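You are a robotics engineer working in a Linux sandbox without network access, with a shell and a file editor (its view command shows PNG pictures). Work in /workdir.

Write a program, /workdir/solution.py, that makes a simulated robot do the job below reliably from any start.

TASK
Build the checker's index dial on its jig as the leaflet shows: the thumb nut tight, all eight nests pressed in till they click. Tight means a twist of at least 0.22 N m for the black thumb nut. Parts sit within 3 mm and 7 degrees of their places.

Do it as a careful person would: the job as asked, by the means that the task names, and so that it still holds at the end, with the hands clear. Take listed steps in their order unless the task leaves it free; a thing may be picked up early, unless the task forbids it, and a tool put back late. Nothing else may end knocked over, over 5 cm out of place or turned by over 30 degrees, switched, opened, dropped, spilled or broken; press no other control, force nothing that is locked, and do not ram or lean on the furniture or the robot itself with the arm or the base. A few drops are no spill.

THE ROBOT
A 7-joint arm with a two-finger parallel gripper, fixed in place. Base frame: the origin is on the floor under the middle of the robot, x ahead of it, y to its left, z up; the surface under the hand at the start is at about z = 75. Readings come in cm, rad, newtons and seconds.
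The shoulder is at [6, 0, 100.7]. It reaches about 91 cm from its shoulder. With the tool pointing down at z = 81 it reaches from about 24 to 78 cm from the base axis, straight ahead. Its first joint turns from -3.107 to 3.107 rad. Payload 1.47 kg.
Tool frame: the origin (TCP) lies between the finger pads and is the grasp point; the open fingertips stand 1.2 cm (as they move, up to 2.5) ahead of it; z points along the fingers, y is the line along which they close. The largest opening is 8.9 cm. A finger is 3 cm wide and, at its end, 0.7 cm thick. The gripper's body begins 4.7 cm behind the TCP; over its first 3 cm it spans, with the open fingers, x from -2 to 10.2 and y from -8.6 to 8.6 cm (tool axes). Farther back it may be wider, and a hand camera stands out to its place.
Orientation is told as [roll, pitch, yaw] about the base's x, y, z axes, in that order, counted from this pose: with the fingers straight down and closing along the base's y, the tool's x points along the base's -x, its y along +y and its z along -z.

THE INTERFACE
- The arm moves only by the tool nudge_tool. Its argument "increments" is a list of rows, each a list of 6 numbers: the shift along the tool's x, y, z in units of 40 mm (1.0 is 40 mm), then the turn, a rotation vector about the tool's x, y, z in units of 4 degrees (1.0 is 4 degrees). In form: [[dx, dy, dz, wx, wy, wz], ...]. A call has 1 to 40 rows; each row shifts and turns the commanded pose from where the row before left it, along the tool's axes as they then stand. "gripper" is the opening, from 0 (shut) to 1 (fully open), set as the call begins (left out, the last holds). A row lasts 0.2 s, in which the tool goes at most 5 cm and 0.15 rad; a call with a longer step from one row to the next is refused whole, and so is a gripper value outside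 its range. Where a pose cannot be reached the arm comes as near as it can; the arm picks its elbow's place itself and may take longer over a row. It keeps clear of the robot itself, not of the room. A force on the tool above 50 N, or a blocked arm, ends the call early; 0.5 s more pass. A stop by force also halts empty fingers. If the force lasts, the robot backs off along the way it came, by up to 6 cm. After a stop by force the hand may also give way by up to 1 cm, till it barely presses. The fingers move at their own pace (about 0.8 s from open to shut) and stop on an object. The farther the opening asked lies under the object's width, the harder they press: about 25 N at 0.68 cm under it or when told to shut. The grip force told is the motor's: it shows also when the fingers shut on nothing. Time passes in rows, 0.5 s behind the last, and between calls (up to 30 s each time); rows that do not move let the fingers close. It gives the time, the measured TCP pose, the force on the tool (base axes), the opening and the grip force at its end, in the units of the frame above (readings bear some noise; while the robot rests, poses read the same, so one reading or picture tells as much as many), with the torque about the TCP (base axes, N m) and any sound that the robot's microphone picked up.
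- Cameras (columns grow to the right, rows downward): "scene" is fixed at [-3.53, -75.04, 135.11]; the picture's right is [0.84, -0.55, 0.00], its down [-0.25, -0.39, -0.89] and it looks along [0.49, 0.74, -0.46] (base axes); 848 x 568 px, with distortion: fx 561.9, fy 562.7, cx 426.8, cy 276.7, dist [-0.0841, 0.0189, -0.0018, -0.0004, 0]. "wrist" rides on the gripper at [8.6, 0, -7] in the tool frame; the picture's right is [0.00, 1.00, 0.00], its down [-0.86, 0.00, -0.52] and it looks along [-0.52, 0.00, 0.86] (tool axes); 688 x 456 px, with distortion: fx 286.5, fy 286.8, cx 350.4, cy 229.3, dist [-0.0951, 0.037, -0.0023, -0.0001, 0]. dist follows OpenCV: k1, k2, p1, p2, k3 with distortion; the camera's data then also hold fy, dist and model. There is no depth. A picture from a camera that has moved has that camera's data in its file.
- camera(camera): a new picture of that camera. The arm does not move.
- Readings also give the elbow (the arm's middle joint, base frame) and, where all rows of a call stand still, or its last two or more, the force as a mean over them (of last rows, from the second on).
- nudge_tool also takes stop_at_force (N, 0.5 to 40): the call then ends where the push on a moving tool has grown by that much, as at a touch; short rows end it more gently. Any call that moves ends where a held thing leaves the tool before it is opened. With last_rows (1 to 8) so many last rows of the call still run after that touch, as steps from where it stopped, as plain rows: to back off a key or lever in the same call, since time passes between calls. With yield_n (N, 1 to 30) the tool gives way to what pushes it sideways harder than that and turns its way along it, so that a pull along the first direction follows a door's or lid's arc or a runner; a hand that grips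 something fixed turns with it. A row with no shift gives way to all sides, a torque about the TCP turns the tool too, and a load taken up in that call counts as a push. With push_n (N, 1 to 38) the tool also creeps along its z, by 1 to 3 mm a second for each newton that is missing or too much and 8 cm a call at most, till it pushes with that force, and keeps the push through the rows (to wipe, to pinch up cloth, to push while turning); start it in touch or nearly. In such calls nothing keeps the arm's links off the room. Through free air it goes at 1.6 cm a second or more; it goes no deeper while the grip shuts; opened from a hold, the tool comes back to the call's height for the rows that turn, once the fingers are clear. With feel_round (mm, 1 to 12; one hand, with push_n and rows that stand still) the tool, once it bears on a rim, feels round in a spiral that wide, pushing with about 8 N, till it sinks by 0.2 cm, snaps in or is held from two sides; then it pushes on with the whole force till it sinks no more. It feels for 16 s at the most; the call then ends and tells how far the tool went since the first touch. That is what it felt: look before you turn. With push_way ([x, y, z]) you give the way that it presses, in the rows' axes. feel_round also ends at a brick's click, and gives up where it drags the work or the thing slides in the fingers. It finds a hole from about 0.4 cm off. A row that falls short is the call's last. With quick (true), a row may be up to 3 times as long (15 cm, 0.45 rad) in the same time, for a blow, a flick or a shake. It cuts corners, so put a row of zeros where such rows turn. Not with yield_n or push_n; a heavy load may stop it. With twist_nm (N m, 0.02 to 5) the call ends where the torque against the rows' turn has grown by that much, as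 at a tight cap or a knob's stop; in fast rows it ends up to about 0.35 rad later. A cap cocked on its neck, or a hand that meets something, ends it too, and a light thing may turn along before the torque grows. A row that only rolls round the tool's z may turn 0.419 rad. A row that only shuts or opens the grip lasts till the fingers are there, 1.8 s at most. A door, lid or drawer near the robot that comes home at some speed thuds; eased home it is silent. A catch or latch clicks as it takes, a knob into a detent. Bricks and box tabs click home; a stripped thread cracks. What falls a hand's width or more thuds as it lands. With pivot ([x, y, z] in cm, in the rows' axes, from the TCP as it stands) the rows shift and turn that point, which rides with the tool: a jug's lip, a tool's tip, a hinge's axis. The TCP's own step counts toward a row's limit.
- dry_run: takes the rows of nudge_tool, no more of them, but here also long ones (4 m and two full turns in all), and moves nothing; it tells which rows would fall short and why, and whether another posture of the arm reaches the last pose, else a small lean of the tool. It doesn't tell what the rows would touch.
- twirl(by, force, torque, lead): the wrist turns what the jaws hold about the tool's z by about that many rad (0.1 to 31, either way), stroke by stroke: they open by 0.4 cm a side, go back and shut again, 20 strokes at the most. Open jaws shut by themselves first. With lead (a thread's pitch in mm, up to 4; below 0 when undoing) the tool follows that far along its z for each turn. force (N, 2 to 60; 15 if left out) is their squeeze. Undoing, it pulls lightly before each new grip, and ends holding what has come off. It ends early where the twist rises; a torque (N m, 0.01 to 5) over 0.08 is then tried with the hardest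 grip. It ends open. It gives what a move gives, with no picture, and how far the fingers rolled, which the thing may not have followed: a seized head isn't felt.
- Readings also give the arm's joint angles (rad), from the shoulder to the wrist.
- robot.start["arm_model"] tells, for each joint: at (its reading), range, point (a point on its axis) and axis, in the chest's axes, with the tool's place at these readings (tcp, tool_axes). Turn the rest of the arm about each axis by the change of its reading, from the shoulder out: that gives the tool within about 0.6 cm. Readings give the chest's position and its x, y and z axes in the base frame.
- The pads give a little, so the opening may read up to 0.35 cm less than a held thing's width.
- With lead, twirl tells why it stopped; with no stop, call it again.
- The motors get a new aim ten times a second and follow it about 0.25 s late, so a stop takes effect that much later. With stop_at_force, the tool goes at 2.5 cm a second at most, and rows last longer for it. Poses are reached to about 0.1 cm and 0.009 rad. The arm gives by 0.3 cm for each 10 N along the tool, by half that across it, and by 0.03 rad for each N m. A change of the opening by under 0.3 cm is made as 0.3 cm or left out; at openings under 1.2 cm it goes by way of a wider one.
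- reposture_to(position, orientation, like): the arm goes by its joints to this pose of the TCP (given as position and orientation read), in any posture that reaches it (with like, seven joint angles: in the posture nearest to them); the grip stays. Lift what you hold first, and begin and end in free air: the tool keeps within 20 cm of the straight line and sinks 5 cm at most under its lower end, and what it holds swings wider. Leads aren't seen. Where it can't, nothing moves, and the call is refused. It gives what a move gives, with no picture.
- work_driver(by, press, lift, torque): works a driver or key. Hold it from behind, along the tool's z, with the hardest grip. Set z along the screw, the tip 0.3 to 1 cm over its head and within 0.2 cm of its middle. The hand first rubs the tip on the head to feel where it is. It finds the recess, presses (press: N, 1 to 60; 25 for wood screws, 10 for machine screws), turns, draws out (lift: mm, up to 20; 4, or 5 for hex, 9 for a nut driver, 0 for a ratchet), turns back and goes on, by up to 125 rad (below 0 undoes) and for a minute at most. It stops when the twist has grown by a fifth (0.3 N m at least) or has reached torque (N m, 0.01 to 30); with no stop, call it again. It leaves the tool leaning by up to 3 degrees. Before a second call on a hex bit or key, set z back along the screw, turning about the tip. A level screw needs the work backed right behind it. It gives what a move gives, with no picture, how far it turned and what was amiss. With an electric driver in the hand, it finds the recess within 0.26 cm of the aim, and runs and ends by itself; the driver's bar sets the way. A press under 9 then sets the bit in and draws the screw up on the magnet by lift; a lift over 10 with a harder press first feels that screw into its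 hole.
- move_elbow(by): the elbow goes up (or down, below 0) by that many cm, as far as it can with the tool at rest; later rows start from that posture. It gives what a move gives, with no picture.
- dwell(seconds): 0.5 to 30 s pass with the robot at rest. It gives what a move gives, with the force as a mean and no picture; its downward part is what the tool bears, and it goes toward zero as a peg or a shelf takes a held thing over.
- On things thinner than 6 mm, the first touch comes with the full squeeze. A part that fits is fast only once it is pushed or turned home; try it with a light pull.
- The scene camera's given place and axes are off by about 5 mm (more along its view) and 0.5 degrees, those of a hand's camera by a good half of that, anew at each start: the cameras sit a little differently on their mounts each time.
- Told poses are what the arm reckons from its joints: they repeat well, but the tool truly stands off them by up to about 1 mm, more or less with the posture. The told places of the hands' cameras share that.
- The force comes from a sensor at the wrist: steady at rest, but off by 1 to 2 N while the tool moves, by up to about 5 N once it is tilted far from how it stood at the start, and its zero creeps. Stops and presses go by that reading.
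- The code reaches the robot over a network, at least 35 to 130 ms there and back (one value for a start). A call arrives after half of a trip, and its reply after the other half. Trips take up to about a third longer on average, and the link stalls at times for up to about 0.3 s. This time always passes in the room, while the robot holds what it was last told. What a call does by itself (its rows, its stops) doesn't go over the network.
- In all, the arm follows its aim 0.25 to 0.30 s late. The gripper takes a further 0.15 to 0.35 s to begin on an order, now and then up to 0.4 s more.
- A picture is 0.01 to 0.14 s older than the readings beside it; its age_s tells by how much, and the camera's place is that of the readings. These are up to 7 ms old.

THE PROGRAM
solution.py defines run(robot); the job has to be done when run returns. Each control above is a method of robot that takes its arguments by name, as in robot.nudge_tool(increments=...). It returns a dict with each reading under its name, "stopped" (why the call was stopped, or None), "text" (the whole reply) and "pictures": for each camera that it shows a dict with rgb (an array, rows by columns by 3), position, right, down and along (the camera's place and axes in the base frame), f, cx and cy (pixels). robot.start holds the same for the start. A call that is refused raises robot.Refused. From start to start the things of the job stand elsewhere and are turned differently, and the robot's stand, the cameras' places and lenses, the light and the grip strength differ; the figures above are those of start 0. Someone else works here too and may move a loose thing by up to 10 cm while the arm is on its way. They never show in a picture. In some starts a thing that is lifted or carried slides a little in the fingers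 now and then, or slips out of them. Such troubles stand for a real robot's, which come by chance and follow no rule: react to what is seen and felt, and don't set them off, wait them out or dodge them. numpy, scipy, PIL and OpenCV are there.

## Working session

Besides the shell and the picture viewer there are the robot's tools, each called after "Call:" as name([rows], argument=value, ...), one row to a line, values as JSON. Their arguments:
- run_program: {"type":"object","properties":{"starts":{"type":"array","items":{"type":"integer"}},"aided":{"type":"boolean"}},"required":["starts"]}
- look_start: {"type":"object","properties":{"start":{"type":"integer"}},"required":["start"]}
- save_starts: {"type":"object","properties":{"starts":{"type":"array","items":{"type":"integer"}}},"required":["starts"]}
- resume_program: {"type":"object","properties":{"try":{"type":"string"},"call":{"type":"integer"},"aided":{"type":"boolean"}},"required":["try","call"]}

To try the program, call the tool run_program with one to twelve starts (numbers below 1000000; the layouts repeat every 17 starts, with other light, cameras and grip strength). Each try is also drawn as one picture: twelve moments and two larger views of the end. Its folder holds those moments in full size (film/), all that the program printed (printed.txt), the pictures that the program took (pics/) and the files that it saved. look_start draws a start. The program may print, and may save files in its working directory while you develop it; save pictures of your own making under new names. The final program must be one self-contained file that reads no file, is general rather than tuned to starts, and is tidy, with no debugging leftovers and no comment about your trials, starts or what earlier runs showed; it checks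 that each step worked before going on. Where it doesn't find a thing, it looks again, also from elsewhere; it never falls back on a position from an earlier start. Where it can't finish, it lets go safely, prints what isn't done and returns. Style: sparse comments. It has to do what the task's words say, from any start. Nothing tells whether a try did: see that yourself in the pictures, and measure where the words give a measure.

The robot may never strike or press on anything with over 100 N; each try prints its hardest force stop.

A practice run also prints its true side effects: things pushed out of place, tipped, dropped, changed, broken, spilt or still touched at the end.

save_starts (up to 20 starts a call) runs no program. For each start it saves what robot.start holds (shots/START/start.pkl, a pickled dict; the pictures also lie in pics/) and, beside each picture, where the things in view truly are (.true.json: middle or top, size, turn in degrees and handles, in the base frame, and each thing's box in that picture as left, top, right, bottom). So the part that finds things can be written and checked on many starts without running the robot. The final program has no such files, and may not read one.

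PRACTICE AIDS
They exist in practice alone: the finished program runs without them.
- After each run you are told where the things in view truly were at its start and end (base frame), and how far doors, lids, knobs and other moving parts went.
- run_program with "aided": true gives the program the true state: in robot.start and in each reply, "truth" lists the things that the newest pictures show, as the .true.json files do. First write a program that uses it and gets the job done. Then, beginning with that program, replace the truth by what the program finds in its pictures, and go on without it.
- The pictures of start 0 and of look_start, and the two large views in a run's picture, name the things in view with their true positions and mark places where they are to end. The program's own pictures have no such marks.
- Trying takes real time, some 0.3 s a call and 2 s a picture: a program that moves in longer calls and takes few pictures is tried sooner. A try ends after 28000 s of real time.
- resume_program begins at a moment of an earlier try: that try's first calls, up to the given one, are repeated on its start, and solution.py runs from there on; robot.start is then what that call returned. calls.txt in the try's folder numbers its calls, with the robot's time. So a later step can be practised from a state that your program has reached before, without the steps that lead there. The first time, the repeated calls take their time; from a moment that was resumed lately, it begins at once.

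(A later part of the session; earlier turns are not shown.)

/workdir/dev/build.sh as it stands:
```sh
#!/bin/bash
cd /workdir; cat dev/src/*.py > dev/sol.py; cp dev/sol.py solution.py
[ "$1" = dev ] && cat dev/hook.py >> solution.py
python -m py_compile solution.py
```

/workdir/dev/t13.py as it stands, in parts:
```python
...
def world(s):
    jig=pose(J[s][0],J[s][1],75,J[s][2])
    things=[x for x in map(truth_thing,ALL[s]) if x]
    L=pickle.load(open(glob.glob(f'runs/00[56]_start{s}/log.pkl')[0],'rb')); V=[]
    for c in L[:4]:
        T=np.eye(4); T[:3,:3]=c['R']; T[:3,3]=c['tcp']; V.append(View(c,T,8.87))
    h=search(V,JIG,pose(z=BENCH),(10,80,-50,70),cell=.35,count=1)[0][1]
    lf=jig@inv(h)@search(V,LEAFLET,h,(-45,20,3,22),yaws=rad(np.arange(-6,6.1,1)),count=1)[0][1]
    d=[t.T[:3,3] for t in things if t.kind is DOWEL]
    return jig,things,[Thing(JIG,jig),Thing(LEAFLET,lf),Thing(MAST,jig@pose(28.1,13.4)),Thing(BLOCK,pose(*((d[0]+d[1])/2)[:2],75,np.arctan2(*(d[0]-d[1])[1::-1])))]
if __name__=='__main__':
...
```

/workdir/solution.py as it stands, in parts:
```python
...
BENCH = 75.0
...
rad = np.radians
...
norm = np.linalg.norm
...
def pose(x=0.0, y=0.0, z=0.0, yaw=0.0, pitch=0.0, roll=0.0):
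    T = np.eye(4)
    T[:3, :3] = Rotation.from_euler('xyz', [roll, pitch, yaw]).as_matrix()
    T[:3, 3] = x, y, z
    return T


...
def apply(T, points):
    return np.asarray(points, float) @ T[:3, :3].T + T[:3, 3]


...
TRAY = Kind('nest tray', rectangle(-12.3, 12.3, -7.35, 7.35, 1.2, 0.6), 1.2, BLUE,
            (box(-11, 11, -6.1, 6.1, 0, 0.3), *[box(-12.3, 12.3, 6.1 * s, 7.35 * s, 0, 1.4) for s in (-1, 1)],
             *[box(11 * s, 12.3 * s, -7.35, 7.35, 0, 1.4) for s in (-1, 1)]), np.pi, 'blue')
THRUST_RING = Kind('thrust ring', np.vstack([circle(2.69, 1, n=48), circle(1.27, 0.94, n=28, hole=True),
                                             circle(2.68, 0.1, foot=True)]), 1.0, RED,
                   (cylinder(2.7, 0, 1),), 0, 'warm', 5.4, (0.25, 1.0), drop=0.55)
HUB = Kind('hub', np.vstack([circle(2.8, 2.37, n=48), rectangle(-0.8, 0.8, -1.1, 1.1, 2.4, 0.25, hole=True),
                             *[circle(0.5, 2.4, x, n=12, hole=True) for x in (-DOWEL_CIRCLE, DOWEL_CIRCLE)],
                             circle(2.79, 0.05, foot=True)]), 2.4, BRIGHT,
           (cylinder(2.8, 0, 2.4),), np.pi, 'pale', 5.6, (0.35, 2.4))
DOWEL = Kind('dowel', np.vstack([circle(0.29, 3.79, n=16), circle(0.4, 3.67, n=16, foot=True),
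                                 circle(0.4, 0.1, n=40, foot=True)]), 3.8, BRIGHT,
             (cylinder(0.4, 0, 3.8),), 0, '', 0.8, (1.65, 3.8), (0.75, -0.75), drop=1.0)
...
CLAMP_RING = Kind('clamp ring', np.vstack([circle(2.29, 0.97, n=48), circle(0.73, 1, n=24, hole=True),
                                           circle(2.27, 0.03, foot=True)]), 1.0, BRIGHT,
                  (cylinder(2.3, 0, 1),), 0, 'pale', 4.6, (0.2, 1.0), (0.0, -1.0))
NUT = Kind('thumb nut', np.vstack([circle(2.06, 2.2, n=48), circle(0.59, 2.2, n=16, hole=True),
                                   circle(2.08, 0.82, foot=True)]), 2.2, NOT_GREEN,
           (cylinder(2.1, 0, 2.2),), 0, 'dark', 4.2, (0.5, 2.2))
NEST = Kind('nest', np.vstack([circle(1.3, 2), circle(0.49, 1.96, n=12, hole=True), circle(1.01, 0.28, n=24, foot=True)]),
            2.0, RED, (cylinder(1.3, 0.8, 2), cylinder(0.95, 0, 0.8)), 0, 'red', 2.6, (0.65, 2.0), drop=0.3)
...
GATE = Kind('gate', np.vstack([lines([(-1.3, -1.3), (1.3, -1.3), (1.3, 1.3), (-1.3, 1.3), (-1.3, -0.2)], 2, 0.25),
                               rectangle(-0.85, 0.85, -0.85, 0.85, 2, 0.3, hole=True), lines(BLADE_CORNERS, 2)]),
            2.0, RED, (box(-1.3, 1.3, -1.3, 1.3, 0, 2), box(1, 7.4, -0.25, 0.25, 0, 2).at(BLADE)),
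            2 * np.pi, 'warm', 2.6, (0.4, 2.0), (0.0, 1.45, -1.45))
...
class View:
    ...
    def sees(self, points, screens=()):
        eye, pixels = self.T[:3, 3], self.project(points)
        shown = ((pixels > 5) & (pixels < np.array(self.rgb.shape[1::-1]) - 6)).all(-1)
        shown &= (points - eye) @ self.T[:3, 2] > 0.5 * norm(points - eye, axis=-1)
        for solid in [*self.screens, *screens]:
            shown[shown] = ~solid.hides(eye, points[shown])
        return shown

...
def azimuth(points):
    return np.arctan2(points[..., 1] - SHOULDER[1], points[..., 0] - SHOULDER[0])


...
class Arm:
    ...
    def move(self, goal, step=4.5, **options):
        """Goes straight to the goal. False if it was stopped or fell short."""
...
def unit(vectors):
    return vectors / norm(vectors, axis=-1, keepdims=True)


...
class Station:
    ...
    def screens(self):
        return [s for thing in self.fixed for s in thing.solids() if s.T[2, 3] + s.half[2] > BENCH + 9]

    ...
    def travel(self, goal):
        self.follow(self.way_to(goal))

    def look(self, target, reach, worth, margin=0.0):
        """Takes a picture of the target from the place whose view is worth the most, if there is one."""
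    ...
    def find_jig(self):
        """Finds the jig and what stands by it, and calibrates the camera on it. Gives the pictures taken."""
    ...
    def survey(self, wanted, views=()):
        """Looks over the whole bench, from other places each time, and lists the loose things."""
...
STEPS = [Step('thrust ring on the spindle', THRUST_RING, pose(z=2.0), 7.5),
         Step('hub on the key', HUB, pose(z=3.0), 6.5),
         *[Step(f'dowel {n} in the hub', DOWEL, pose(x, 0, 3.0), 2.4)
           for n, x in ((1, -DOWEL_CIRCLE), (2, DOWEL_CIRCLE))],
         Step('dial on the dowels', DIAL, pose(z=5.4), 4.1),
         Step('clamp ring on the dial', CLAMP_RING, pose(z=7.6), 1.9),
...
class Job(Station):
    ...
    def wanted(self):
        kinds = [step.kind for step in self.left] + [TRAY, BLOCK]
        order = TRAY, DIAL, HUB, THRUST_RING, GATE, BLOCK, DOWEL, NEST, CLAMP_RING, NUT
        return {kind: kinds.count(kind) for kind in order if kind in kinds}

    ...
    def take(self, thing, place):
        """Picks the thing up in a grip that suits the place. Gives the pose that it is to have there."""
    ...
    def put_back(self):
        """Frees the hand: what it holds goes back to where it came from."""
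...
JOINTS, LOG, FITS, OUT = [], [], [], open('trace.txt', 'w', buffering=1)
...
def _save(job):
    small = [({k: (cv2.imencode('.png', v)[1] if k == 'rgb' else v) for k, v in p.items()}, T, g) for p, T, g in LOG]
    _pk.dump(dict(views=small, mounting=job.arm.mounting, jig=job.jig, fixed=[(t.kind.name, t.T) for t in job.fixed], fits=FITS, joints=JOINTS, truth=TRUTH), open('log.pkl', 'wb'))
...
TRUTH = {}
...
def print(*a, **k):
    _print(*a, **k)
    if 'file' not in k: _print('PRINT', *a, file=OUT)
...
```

```bash
cd /workdir && sed -i "s/Thing(BLOCK,pose/Thing(TRAY,pose(*np.mean([t.T[:2,3] for t in things if t.kind is NEST],0),75,yaw_of([t for t in things if t.kind is NEST][0].T))),Thing(BLOCK,pose/" dev/t13.py && python dev/t13.py | sed 's/nest //g' | cut -c1-170
cat > dev/drop_all.py <<'E'
def look_round(job, target, reach, n=3):
    views = []
    for _ in range(n):
        def worth(v):
            sight = unit(v.T[:3, 3] - target)
            pts = target + 4 * np.array([[1, 0, 0], [-1, 0, 0], [0, 1, 0], [0, -1, 0], [0, 0, 0]])
            return v.sees(pts, job.screens()).mean() ** 2 * sight[2] * min([norm(sight - unit(o.T[:3, 3] - target)) for o in views] + [0.7])
        v = job.look(target, reach, worth)
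        if v: views.append(v)
    return views
def run(robot):
    job = Job(robot); arm = job.arm
    try:
        job.survey(job.wanted(), job.find_jig())
        rng = np.random.default_rng(int(job.jig[0, 3] * 100))
        tray = [t for t in job.loose if t.kind is TRAY][0].T
        drops = [(THRUST_RING, job.jig @ pose(-3, -5.5), 0), (HUB, job.jig @ pose(-14, -3), 45), (CLAMP_RING, job.jig @ pose(6, 2), 20), (NUT, job.jig @ pose(-22, 3), 45),
                 (NEST, tray @ pose(0, 0), 45), (NEST, job.jig @ pose(16, -3), -25), (NEST, job.jig @ pose(-10, 5), 50), (NEST, job.jig @ pose(5, 7), 10),
                 (DOWEL, job.jig @ pose(18, 3), 0), (DOWEL, job.jig @ pose(5, -3), 20), (GATE, job.jig @ pose(-30, -3), 45)]
        for kind, where, lean in drops:
            try:
                thing = [t for t in job.loose if t.kind is kind][0]
                job.take(thing, job.jig @ [s for s in STEPS if s.kind is kind][0].place)
                goal = np.r_[where[:2, 3], BENCH + rng.uniform(13, 16), azimuth(where[:3, 3]) + np.pi + rng.uniform(-1, 1), rad(lean), 0]
                job.travel(goal)
                arm.move(goal + np.r_[rng.normal(0, 1, 2), 0, 0, 0, 0], 1, gripper=min((kind.width + 2) / 8.9, 1)); job.held = None
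            except (Trouble, IndexError) as e:
                print(kind.name, e); job.put_back()
        n = len(LOG); job.survey(job.wanted()); print('survey', n, len(LOG))
        for u, v in ((-22, 0), (-6, 0), (12, 0), (28, -8)):
            look_round(job, apply(job.jig, [u, v, 1]), 28)
        print('mid', len(LOG))
        T = {tuple(t['centre']): t for k in range(n, len(LOG)) for t in TRUTH[k] or []}
        for t in T.values():
            if t['tilt'] > 3 or t['foot_top_z'][0] > 75.6:
                m = len(LOG); look_round(job, np.array(t['centre']), 20); print(m, t['name'], t['centre'], t['tilt'], t['yaw'])
    finally:
        _save(job)
E
dev/build.sh dev; cat dev/drop_all.py >> solution.py
```

```text
0 thru 3.4, hub 2.8, dowe 7.3, dowe 7.5, dial 3.6, clam 3.7, thum 2.4, 8.0, 8.1, 8.2, 9.1, 8.6, 8.1, 8.0, 9.6, gate 7.5/16 2
1 thru 3.5, hub 2.8, dowe 8.0, dowe 8.2/-8, dial 3.6, clam 3.5, thum 2.4, 8.2, 8.2, 8.0, 8.9, 8.4, 8.1, 8.0, 9.8, gate inf 2
2 thru 3.5, hub 2.9, dowe 8.7/-8, dowe 8.9/-8, dial 3.6, clam 3.5, thum 2.4, 8.1, 8.1, 8.0, 9.0, 8.5, 8.1, 8.0, 9.7, gate 3.3 2
3 thru 3.4, hub 3.0, dowe 7.4, dowe 7.4, dial 3.7, clam 3.6, thum 2.3, 8.2, 8.1, 8.1, 9.0, 8.4, 8.1, 8.0, 9.7, gate 7.6/-8 2
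4 thru 3.7, hub 2.8, dowe 7.2, dowe 7.2, dial 3.6, clam 3.5, thum 2.4, 7.8, 8.1, 8.0, 9.2, 8.8, 8.1, 8.0, 9.6, gate 4.1 3
5 thru 4.5, hub 2.9, dowe 7.3, dowe 7.9, dial 3.7, clam 3.5, thum 2.4, 8.0, 8.1, 8.0, 9.1, 8.6, 8.1, 8.0, 9.6, gate 6.0/-8 2
6 thru 3.6, hub 3.0, dowe 7.3, dowe 7.2, dial 3.6, clam 3.5, thum 2.4, 8.1, 8.1, 8.0, 8.9, 8.4, 8.1, 8.0, 9.9, gate 3.6 2
7 thru 3.5, hub 2.9, dowe 7.6, dowe 7.6, dial 3.6, clam 3.5, thum 4.1/8, 8.1, 8.1, 8.0, 9.0, 8.5, 8.1, 8.0, 9.6, gate 3.3 2
8 thru 3.5, hub 2.8, dowe 7.3, dowe 7.2, dial 3.6, clam 3.6, thum 2.4, 8.0, 8.1, 8.1, 9.1, 8.5, 8.1, 8.1, 9.7, gate 3.6 3
9 thru 4.7, hub 2.8, dowe 7.5, dowe 8.3/-8, dial 3.6, clam 3.5, thum 2.6, 8.2, 8.1, 8.0, 8.9, 8.4, 8.1, 8.0, 9.8, gate 5.8/-8 2
10 thru 3.6, hub 3.2, dowe 7.6, dowe 8.7/-8, dial 3.7, clam 3.5, thum 2.4, 7.9, 8.1, 8.0, 9.2, 8.6, 8.1, 8.0, 9.4, gate 4.7 2
11 thru 3.5, hub 2.9, dowe 7.7, dowe 8.5/-8, dial 3.7, clam 4.8/8, thum 2.4, 8.2, 8.1, 8.0, 8.8, 8.5, 8.1, 8.1, 10.0, gate 7.8/8 3
12 thru 3.4, hub 2.8, dowe 7.5, dowe 8.3/-8, dial 3.6, clam 3.5, thum 2.3, 7.9, 8.2, 8.1, 9.0, 8.5, 8.1, 8.0, 9.5, gate 11.9/16 3
13 thru 3.5, hub 2.8, dowe 7.3, dowe 7.2, dial 3.6, clam 4.8/8, thum 2.4, 8.0, 8.1, 8.1, 9.0, 8.6, 8.1, 8.0, 9.6, gate 3.3 2
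14 thru 3.5, hub 2.9, dowe 8.0, dowe 8.7/-8, dial 3.6, clam 3.5, thum 2.4, 8.1, 8.2, 8.2, 8.9, 8.3, 8.2, 8.0, 9.7, gate 3.8 2
15 thru 3.7, hub 3.0, dowe 7.2, dowe 7.2, dial 3.6, clam 14.9/32, thum 4.0/8, 8.0, 8.1, 8.1, 9.1, 8.7, 8.1, 8.0, 9.7, gate 5.2/8 3
16 thru 3.4, hub 3.1, dowe 7.4, dowe 7.5, dial 3.6, clam 3.5, thum 2.4, 7.9, 8.0, 8.1, 9.0, 8.6, 8.1, 8.0, 9.6, gate 5.6/8 2
```

Call:
run_program(starts=[22,25,30], aided=true)

```text
start 22: the program ran to its end; ended at 672 s after 500 calls; force stops 0; side effects: none; picture: runs/025_start22/film.png
truly, at the start (base frame, cm): bronze thrust ring middle [53.2, 2.9, 75.5], turned -17.0 degrees; dial hub middle [51.8, 30.5, 76.2], turned 172.0 degrees; index dial middle [36.1, 20.9, 76.1], turned -169.0 degrees; steel clamp ring middle [48.0, 39.0, 75.5], turned -19.0 degrees; steel dowel middle [55.6, -15.8, 77.4], turned -100.0 degrees; steel dowel middle [54.8, -20.1, 77.4], turned -100.0 degrees; yellow reject gate middle [53.3, -34.3, 76.0], turned -94.0 degrees; red nest middle [35.3, -21.6, 76.3], turned -91.0 degrees; red nest middle [35.2, -26.8, 76.3], turned -91.0 degrees; red nest middle [35.1, -32.0, 76.3], turned -91.0 degrees; red nest middle [35.0, -37.2, 76.3], turned -91.0 degrees; red nest middle [40.7, -21.7, 76.3], turned -91.0 degrees; red nest middle [40.6, -26.9, 76.3], turned -91.0 degrees; red nest middle [40.5, -32.1, 76.3], turned -91.0 degrees; red nest middle [40.4, -37.3, 76.3], turned -91.0 degrees; black thumb nut middle [39.6, 40.2, 76.1], turned 43.0 degrees
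truly, at the end (base frame, cm): bronze thrust ring middle [34.8, 0.4, 75.5], turned -19.0 degrees; dial hub middle [42.2, 11.6, 76.6], turned 129.0 degrees; index dial middle [36.1, 21.0, 76.1], turned -169.0 degrees; steel clamp ring middle [51.9, -6.3, 76.1], turned -111.0 degrees; steel dowel middle [30.4, -8.9, 75.4], turned -46.0 degrees; steel dowel middle [51.2, -26.2, 75.4], turned -50.0 degrees; red nest middle [50.2, -28.9, 76.3], turned -42.0 degrees; red nest middle [50.2, 9.2, 76.3], turned -127.0 degrees; red nest middle [35.1, -32.0, 76.3], turned -91.0 degrees; red nest middle [35.0, -37.2, 76.3], turned -91.0 degrees; red nest middle [40.8, -21.8, 76.3], turned -91.0 degrees; red nest middle [56.9, -6.3, 76.6], turned -162.0 degrees; red nest middle [40.5, -32.1, 76.3], turned -91.0 degrees; red nest middle [40.4, -37.3, 76.3], turned -91.0 degrees; dowel holder middle [55.2, -18.0, 75.9], turned -100.0 degrees; optical thread checker cord middle [75.9, -16.8, 76.0]
thumb nut there is no clear way for the hand
nest there is no clear way for the hand
survey 37 41
mid 53
53 bronze thrust ring [34.8, 0.4, 75.5] 180 -19.0
56 dial hub [42.2, 11.6, 76.6] 171 129.0
59 steel clamp ring [51.9, -6.3, 76.1] 16 -111.0
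62 steel dowel [30.4, -8.9, 75.4] 90 -46.0
65 steel dowel [51.2, -26.2, 75.4] 90 -50.0
68 yellow reject gate [39.2, 35.4, 76.0] 180 63.0
71 red nest [50.2, -28.9, 76.3] 63 -42.0
74 red nest [50.2, 9.2, 76.3] 90 -127.0
77 red nest [56.9, -6.3, 76.6] 146 -162.0

start 25: the program ran to its end; ended at 649 s after 476 calls; force stops 0; side effects: id gate on the floor; picture: runs/025_start25/film.png
truly, at the start (base frame, cm): bronze thrust ring middle [23.5, 57.3, 75.5], turned -9.0 degrees; dial hub middle [-4.6, 56.6, 76.2], turned 98.0 degrees; index dial middle [9.4, 48.4, 76.1], turned 122.0 degrees; steel clamp ring middle [11.6, 68.2, 75.5], turned 17.0 degrees; steel dowel middle [52.1, 26.9, 77.4], turned -68.0 degrees; steel dowel middle [53.7, 22.9, 77.4], turned -68.0 degrees; yellow reject gate middle [50.1, 44.3, 76.0], turned -90.0 degrees; red nest middle [36.0, 16.0, 76.3], turned -42.0 degrees; red nest middle [39.9, 12.5, 76.3], turned -42.0 degrees; red nest middle [43.8, 9.0, 76.3], turned -42.0 degrees; red nest middle [47.6, 5.5, 76.3], turned -42.0 degrees; red nest middle [39.6, 20.0, 76.3], turned -42.0 degrees; red nest middle [43.5, 16.5, 76.3], turned -42.0 degrees; red nest middle [47.4, 13.0, 76.3], turned -42.0 degrees; red nest middle [51.2, 9.6, 76.3], turned -42.0 degrees; black thumb nut middle [3.5, 65.2, 76.1], turned 41.0 degrees
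truly, at the end (base frame, cm): bronze thrust ring middle [21.5, 40.2, 76.4], turned -138.0 degrees; dial hub middle [-4.6, 56.7, 76.2], turned 98.0 degrees; index dial middle [9.4, 48.4, 76.1], turned 122.0 degrees; steel clamp ring middle [35.1, 40.5, 76.7], turned 123.0 degrees; steel dowel middle [32.4, 36.9, 76.6], turned -59.0 degrees; steel dowel middle [48.0, 24.8, 75.4], turned -51.0 degrees; yellow reject gate middle [-1.0, 60.8, 1.0], turned -40.0 degrees; red nest middle [36.0, 16.0, 76.3], turned -42.0 degrees; red nest middle [39.9, 12.5, 76.3], turned -42.0 degrees; red nest middle [43.8, 8.9, 76.3], turned -40.0 degrees; red nest middle [41.5, 31.5, 76.0], turned -144.0 degrees; red nest middle [39.7, 20.0, 76.3], turned -42.0 degrees; red nest middle [43.6, 17.0, 76.3], turned -44.0 degrees; red nest middle [42.1, 11.1, 76.6], turned 21.0 degrees; red nest middle [34.8, 49.2, 76.0], turned 133.0 degrees; black thumb nut middle [3.5, 65.0, 76.1], turned 41.0 degrees
hub there is no clear way for the hand
thumb nut there is no clear way for the hand
nest there is no clear way for the hand
survey 39 44
mid 56
56 bronze thrust ring [21.5, 40.2, 76.4] 19 -138.0
59 steel clamp ring [35.1, 40.5, 76.7] 0 123.0
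62 steel dowel [32.4, 36.9, 76.6] 90 -59.0
65 steel dowel [48.0, 24.8, 75.4] 90 -51.0
68 yellow reject gate [-1.0, 60.8, 1.0] 90 -40.0
68 red nest [41.5, 31.5, 76.0] 180 -144.0
71 red nest [42.1, 11.1, 76.6] 90 21.0
74 red nest [34.8, 49.2, 76.0] 180 133.0

start 30: the program ran to its end; ended at 654 s after 482 calls; force stops 0; side effects: id bush on the floor; picture: runs/025_start30/film.png
truly, at the start (base frame, cm): bronze thrust ring middle [28.7, 58.7, 75.5], turned 146.0 degrees; dial hub middle [19.2, 67.4, 76.2], turned -39.0 degrees; index dial middle [14.6, 50.9, 76.1], turned -32.0 degrees; steel clamp ring middle [13.1, 71.6, 75.5], turned -38.0 degrees; steel dowel middle [52.6, 32.1, 77.4], turned -75.0 degrees; steel dowel middle [53.8, 27.9, 77.4], turned -75.0 degrees; yellow reject gate middle [73.6, 19.5, 76.0], turned -124.0 degrees; red nest middle [43.6, 13.5, 76.3], turned -43.0 degrees; red nest middle [47.4, 10.0, 76.3], turned -43.0 degrees; red nest middle [51.2, 6.4, 76.3], turned -43.0 degrees; red nest middle [55.0, 2.9, 76.3], turned -43.0 degrees; red nest middle [47.3, 17.5, 76.3], turned -43.0 degrees; red nest middle [51.1, 13.9, 76.3], turned -43.0 degrees; red nest middle [54.9, 10.4, 76.3], turned -43.0 degrees; red nest middle [58.7, 6.8, 76.3], turned -43.0 degrees; black thumb nut middle [4.9, 65.1, 76.1], turned 20.0 degrees
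truly, at the end (base frame, cm): dial hub middle [19.2, 67.5, 76.2], turned -40.0 degrees; index dial middle [14.6, 50.9, 76.1], turned -32.0 degrees; steel clamp ring middle [16.2, 78.4, 75.5], turned -43.0 degrees; steel dowel middle [38.3, 35.0, 76.6], turned -6.0 degrees; steel dowel middle [46.8, 29.9, 75.4], turned -74.0 degrees; yellow reject gate middle [6.0, 69.9, 76.0], turned -70.0 degrees; red nest middle [52.9, 2.8, 76.6], turned -64.0 degrees; red nest middle [42.7, 23.9, 76.3], turned -28.0 degrees; red nest middle [51.2, 6.4, 76.3], turned -43.0 degrees; red nest middle [55.4, 2.8, 76.3], turned -44.0 degrees; red nest middle [29.6, 52.7, 76.3], turned 171.0 degrees; red nest middle [51.1, 14.1, 76.3], turned -43.0 degrees; red nest middle [54.9, 10.4, 76.3], turned -43.0 degrees; red nest middle [39.4, 55.0, 76.0], turned -151.0 degrees; black thumb nut middle [16.1, 61.5, 77.1], turned 30.0 degrees; leaflet middle [41.5, 68.4, 88.3], turned -45.0 degrees
hub there is no clear way for the hand
clamp ring the fingers did not close on the part
survey 38 42
mid 54
54 bronze thrust ring [-30.1, -63.8, 0.5] 180 -50.0
54 steel dowel [38.3, 35.0, 76.6] 90 -6.0
57 steel dowel [46.8, 29.9, 75.4] 90 -74.0
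60 yellow reject gate [6.0, 69.9, 76.0] 180 -70.0
63 red nest [52.9, 2.8, 76.6] 90 -64.0
66 red nest [42.7, 23.9, 76.3] 90 -28.0
69 red nest [29.6, 52.7, 76.3] 63 171.0
72 red nest [39.4, 55.0, 76.0] 180 -151.0
75 black thumb nut [16.1, 61.5, 77.1] 90 30.0
```

```bash
cd /workdir && wc -l dev/src/*.py && cat dev/src/a_geometry.py dev/src/b_things.py
```

```text
  144 dev/src/a_geometry.py
  106 dev/src/b_things.py
  194 dev/src/c_vision.py
  127 dev/src/d_arm.py
  139 dev/src/e_planning.py
  158 dev/src/f_station.py
  340 dev/src/g_job.py
 1208 total
"""Builds the index dial on its jig. Lengths are in cm, angles in rad, poses are 4 x 4 in the base frame."""
from collections import deque
from copy import copy
from dataclasses import dataclass, replace
from functools import lru_cache
from itertools import product

import cv2
import numpy as np
from scipy.optimize import least_squares
from scipy.sparse.csgraph import dijkstra
from scipy.spatial.transform import Rotation

BENCH = 75.0
SHOULDER = np.array([6.0, 0.0, 100.7])
FULL_OPENING = 8.9
UP = np.array([0.0, 0.0, 1.0])
FINGERS_DOWN = np.diag([-1.0, 1.0, -1.0])
rad = np.radians
inv = np.linalg.inv
norm = np.linalg.norm


class Trouble(Exception):
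    """A step went wrong in a way that a new attempt may mend."""


class GiveUp(Exception):
    """The job cannot be finished."""


# ---------------------------------------------------------------- geometry

def wrap(angle, period=2 * np.pi):
    return (angle + period / 2) % period - period / 2


def pose(x=0.0, y=0.0, z=0.0, yaw=0.0, pitch=0.0, roll=0.0):
    T = np.eye(4)
    T[:3, :3] = Rotation.from_euler('xyz', [roll, pitch, yaw]).as_matrix()
    T[:3, 3] = x, y, z
    return T


def yaw_of(T):
    return np.arctan2(T[1, 0], T[0, 0])


def tilt_of(T):
    return np.arccos(np.clip(T[2, 2], -1, 1))


def apply(T, points):
    return np.asarray(points, float) @ T[:3, :3].T + T[:3, 3]


def raised(T, height):
    return pose(z=height) @ T


def nudged(T, step, frame):
    """T shifted along the frame's axes and turned about them."""
    change = np.eye(4)
    change[:3, :3], change[:3, 3] = Rotation.from_rotvec(step[3:]).as_matrix(), step[:3]
    return frame @ change @ inv(frame) @ T


def distance(A, B):
    return norm(A[:3, 3] - B[:3, 3])


@dataclass
class Solid:
    """A box whose upright edges may be rounded, down to a cylinder."""
    T: np.ndarray
    half: np.ndarray
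    radius: float = 0.0

    def at(self, T):
        return Solid(T @ self.T, self.half, self.radius)

    def grown(self, margin):
        return Solid(self.T, self.half + margin, self.radius + margin)

    def local(self, points):
        return (points - self.T[:3, 3]) @ self.T[:3, :3]

    def gap(self, points):
        q = np.abs(self.local(points)) - self.half
        side = q[..., :2] + self.radius
        side = norm(np.maximum(side, 0), axis=-1) + np.minimum(side.max(-1), 0) - self.radius
        return np.hypot(np.maximum(side, 0), np.maximum(q[..., 2], 0)) + np.minimum(np.maximum(side, q[..., 2]), 0)

    def hides(self, eye, points):
        start = self.local(eye)
        way = self.local(points) - start + 1e-9
        a, b = (-self.half - start) / way, (self.half - start) / way
        enter, leave = np.minimum(a, b).max(-1), np.maximum(a, b).min(-1)
        return (enter < leave) & (enter < 1) & (leave > 0)

    def skin(self, spacing):
        axes = [np.linspace(-h, h, int(np.ceil(2 * h / spacing)) + 1) for h in self.half]
        grid = np.stack(np.meshgrid(*axes), -1).reshape(-1, 3)
        grid = grid[np.isclose(np.abs(grid), self.half).any(1)]
        core = np.clip(grid[:, :2], self.radius - self.half[:2], self.half[:2] - self.radius)
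        rim = grid[:, :2] - core
        grid[:, :2] = core + rim * np.minimum(1, self.radius / (norm(rim, axis=1, keepdims=True) + 1e-9))
        return apply(self.T, grid)


def box(x0, x1, y0, y1, z0, z1, radius=0.0):
    low, high = np.array([x0, y0, z0], float), np.array([x1, y1, z1], float)
    return Solid(pose(*(low + high) / 2), np.abs(high - low) / 2, radius)


def cylinder(r, z0, z1, x=0.0, y=0.0):
    return box(x - r, x + r, y - r, y + r, z0, z1, r)


# An outline is an array of rows: a point, the level normal that points out of the part, and
# a flag for edges at the foot of a wall, which show only where the wall faces the camera.

def circle(r, z, x=0.0, y=0.0, n=36, hole=False, foot=False):
    a = (np.arange(n) + 0.5) * 2 * np.pi / n
    out = np.c_[np.cos(a), np.sin(a), np.zeros(n)]
    return np.c_[out * r + [x, y, z], -out if hole else out, np.full(n, foot)]


def lines(corners, z, spacing=0.35, foot=False):
    """Edges from corner to corner, with the part on their left."""
    rows = []
    for a, b in zip(np.array(corners[:-1], float), np.array(corners[1:], float)):
        length = norm(b - a)
        way = (b - a) / length
        for t in np.linspace(0.15, length - 0.15, max(2, round(length / spacing))):
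            rows.append([*(a + t * way), z, way[1], -way[0], 0, foot])
    return np.array(rows)


def rectangle(x0, x1, y0, y1, z, spacing=0.35, hole=False):
    corners = [(x0, y0), (x1, y0), (x1, y1), (x0, y1), (x0, y0)]
    return lines(corners[::-1] if hole else corners, z, spacing)


# ---------------------------------------------------------------- the things of the job

BRIGHT, RED, BLUE, NOT_GREEN = (0.6, 0.2, 0.2), (1.0, 0.0, 0.0), (0.0, -1.0, 1.0), (1.0, -1.0, 0.0)


@dataclass(eq=False)
class Kind:
    name: str
    outline: np.ndarray
    level: float                # height of the face that is searched for
    channel: tuple              # mix of colours in which that face stands out
    solids: tuple = ()
    period: float = 0.0         # turn after which it looks the same; 0 if round
    colour: str = ''
    width: float = 0.0          # across the grip
    band: tuple = (0.0, 0.0)    # heights between which the fingers may hold it
    offsets: tuple = (0.0,)     # how far off the middle of the pads it may be held
    drop: float = 0.0           # height over its seat at which the hand can go no lower


POST, DOWEL_CIRCLE, NEST_CIRCLE = 11.0, 1.9, 6.4
NEST_PLACES = [(NEST_CIRCLE * np.cos(a), NEST_CIRCLE * np.sin(a)) for a in rad(22.5 + 45 * np.arange(8))]
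NUT_TORQUE, THREAD_LEAD = 0.3, 1.5     # N m, mm
BLADE = pose(yaw=rad(205))

JIG = Kind('jig', np.vstack([rectangle(-5.93, 13.45, -4.95, 4.95, 1.18, 0.6), circle(2.46, 2.0, n=48),
                             circle(1.16, 7.77, POST, n=24), rectangle(POST - 0.5, POST + 0.5, -0.5, 0.5, 10, 0.25),
                             circle(0.4, 9.5, n=12)]), 1.18, BRIGHT,
           (box(-6, 13.5, -5, 5, 0, 1.5), cylinder(2.5, 0, 2), box(-0.7, 0.7, -1, 1, 0, 5.2), cylinder(0.6, 0, 9.5),
            cylinder(1.2, 0, 7.8, POST), box(POST - 0.7, POST + 0.7, -0.7, 0.7, 0, 10)), 2 * np.pi)
LEAFLET = Kind('leaflet', lines([(-21, 1.5), (-21, 0), (21, 0), (21, 1.5)], 0.3, 0.5), 0.3, RED,
               (box(-21.5, 21.5, 0, 1, 0, 30).at(pose(roll=rad(-27))), box(-21.5, 21.5, 0.2, 19.5, 0, 1),
                box(-21.5, 21.5, 9, 19.5, 0, 18)), 2 * np.pi)
MAST = Kind('mast', np.vstack([lines([(-8, 5.6), (-8, 0), (-6, 0)], 0.2), lines([(-6, 0), (6, 0)], 0.2),
                               lines([(6, 0), (8, 0), (8, 2)], 0.2)]), 0.2, RED,
            (box(-6, 6, -0.1, 6.1, 0, 16.5), box(-8, 8, 0, 6, 0, 0.7), cylinder(1.4, 0, 90, 0, 3)), 2 * np.pi)
BLOCK = Kind('dowel block', rectangle(-4.22, 4.22, -1.99, 1.99, 1.8), 1.8, RED,
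             (box(-4.2, 4.2, -2, 2, 0, 1.8),), np.pi, 'warm')
TRAY = Kind('nest tray', rectangle(-12.3, 12.3, -7.35, 7.35, 1.2, 0.6), 1.2, BLUE,
            (box(-11, 11, -6.1, 6.1, 0, 0.3), *[box(-12.3, 12.3, 6.1 * s, 7.35 * s, 0, 1.4) for s in (-1, 1)],
             *[box(11 * s, 12.3 * s, -7.35, 7.35, 0, 1.4) for s in (-1, 1)]), np.pi, 'blue')

THRUST_RING = Kind('thrust ring', np.vstack([circle(2.69, 1, n=48), circle(1.27, 0.94, n=28, hole=True),
                                             circle(2.68, 0.1, foot=True)]), 1.0, RED,
                   (cylinder(2.7, 0, 1),), 0, 'warm', 5.4, (0.25, 1.0), drop=0.55)
HUB = Kind('hub', np.vstack([circle(2.8, 2.37, n=48), rectangle(-0.8, 0.8, -1.1, 1.1, 2.4, 0.25, hole=True),
                             *[circle(0.5, 2.4, x, n=12, hole=True) for x in (-DOWEL_CIRCLE, DOWEL_CIRCLE)],
                             circle(2.79, 0.05, foot=True)]), 2.4, BRIGHT,
           (cylinder(2.8, 0, 2.4),), np.pi, 'pale', 5.6, (0.35, 2.4))
DOWEL = Kind('dowel', np.vstack([circle(0.29, 3.79, n=16), circle(0.4, 3.67, n=16, foot=True),
                                 circle(0.4, 0.1, n=40, foot=True)]), 3.8, BRIGHT,
             (cylinder(0.4, 0, 3.8),), 0, '', 0.8, (1.65, 3.8), (0.75, -0.75), drop=1.0)
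DIAL = Kind('dial', np.vstack([circle(8.5, 0.78, n=72), *[circle(1.0, 0.78, *p, n=14, hole=True) for p in NEST_PLACES],
                               circle(0.66, 2.16, n=16, hole=True),
                               *[circle(0.46, 2.16, x, n=16, hole=True) for x in (-DOWEL_CIRCLE, DOWEL_CIRCLE)]]),
            0.78, BRIGHT, (cylinder(8.5, 0, 0.8), cylinder(2.7, 0, 2.2)), np.pi, 'pale', 5.4, (1.0, 2.2))
CLAMP_RING = Kind('clamp ring', np.vstack([circle(2.29, 0.97, n=48), circle(0.73, 1, n=24, hole=True),
                                           circle(2.27, 0.03, foot=True)]), 1.0, BRIGHT,
                  (cylinder(2.3, 0, 1),), 0, 'pale', 4.6, (0.2, 1.0), (0.0, -1.0))
NUT = Kind('thumb nut', np.vstack([circle(2.06, 2.2, n=48), circle(0.59, 2.2, n=16, hole=True),
                                   circle(2.08, 0.82, foot=True)]), 2.2, NOT_GREEN,
           (cylinder(2.1, 0, 2.2),), 0, 'dark', 4.2, (0.5, 2.2))
NEST = Kind('nest', np.vstack([circle(1.3, 2), circle(0.49, 1.96, n=12, hole=True), circle(1.01, 0.28, n=24, foot=True)]),
            2.0, RED, (cylinder(1.3, 0.8, 2), cylinder(0.95, 0, 0.8)), 0, 'red', 2.6, (0.65, 2.0), drop=0.3)
BLADE_CORNERS = apply(BLADE, [(1.7, -0.25, 0), (7.4, -0.25, 0), (7.4, 0.25, 0), (1.7, 0.25, 0)])[:, :2]
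GATE = Kind('gate', np.vstack([lines([(-1.3, -1.3), (1.3, -1.3), (1.3, 1.3), (-1.3, 1.3), (-1.3, -0.2)], 2, 0.25),
                               rectangle(-0.85, 0.85, -0.85, 0.85, 2, 0.3, hole=True), lines(BLADE_CORNERS, 2)]),
            2.0, RED, (box(-1.3, 1.3, -1.3, 1.3, 0, 2), box(1, 7.4, -0.25, 0.25, 0, 2).at(BLADE)),
            2 * np.pi, 'warm', 2.6, (0.4, 2.0), (0.0, 1.45, -1.45))


CHECKER = box(-42, 3, 31, 70, 0, 46)
COLUMN = cylinder(7.5, 60, 112, *SHOULDER[:2])


@dataclass(eq=False)
class Thing:
    kind: Kind
    T: np.ndarray

    def solids(self):
        return [solid.at(self.T) for solid in self.kind.solids]


def fingertip(opening):
    """How far the fingertips stand ahead of the TCP."""
    return np.sqrt(5.5 ** 2 - (opening / 2 - 0.9) ** 2) - 2.96


@lru_cache(maxsize=None)
def hand_solids(opening):
    y, tip = opening / 2, fingertip(opening)
    solids = [box(-2.3, 2.3, -5, 5, -8, -4.7, 1.5), box(-3.4, 3.4, -5.5, 5.5, -13, -8, 2.5)]
    for side in (-1, 1):
        for half, thick, far, near in ((1.5, 0.8, 0, 2), (1.5, 1.3, 2, 4), (1.4, 3.2, 4, 6), (1.2, 4.2, 6, 9)):
            solids.append(box(-half, half, side * y, side * (y + thick), tip - near, tip - far))
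    return solids


@lru_cache(maxsize=None)
def hand_points(opening, spacing):
    others = [box(-5.6, -2.5, -1.6, 1.6, -12.8, -8.3), box(7.2, 11, -1.8, 1.8, -9.3, -5.3), box(3, 7.2, -1, 1, -13, -9),
              cylinder(4.0, -20, -13), box(-1.3, 1.3, -5.8, 5.8, -18, -15.3), cylinder(4.6, -30, -20)]
    return np.vstack([s.skin(spacing if min(s.half) < 0.7 else 2 * spacing) for s in hand_solids(opening) + others])
```

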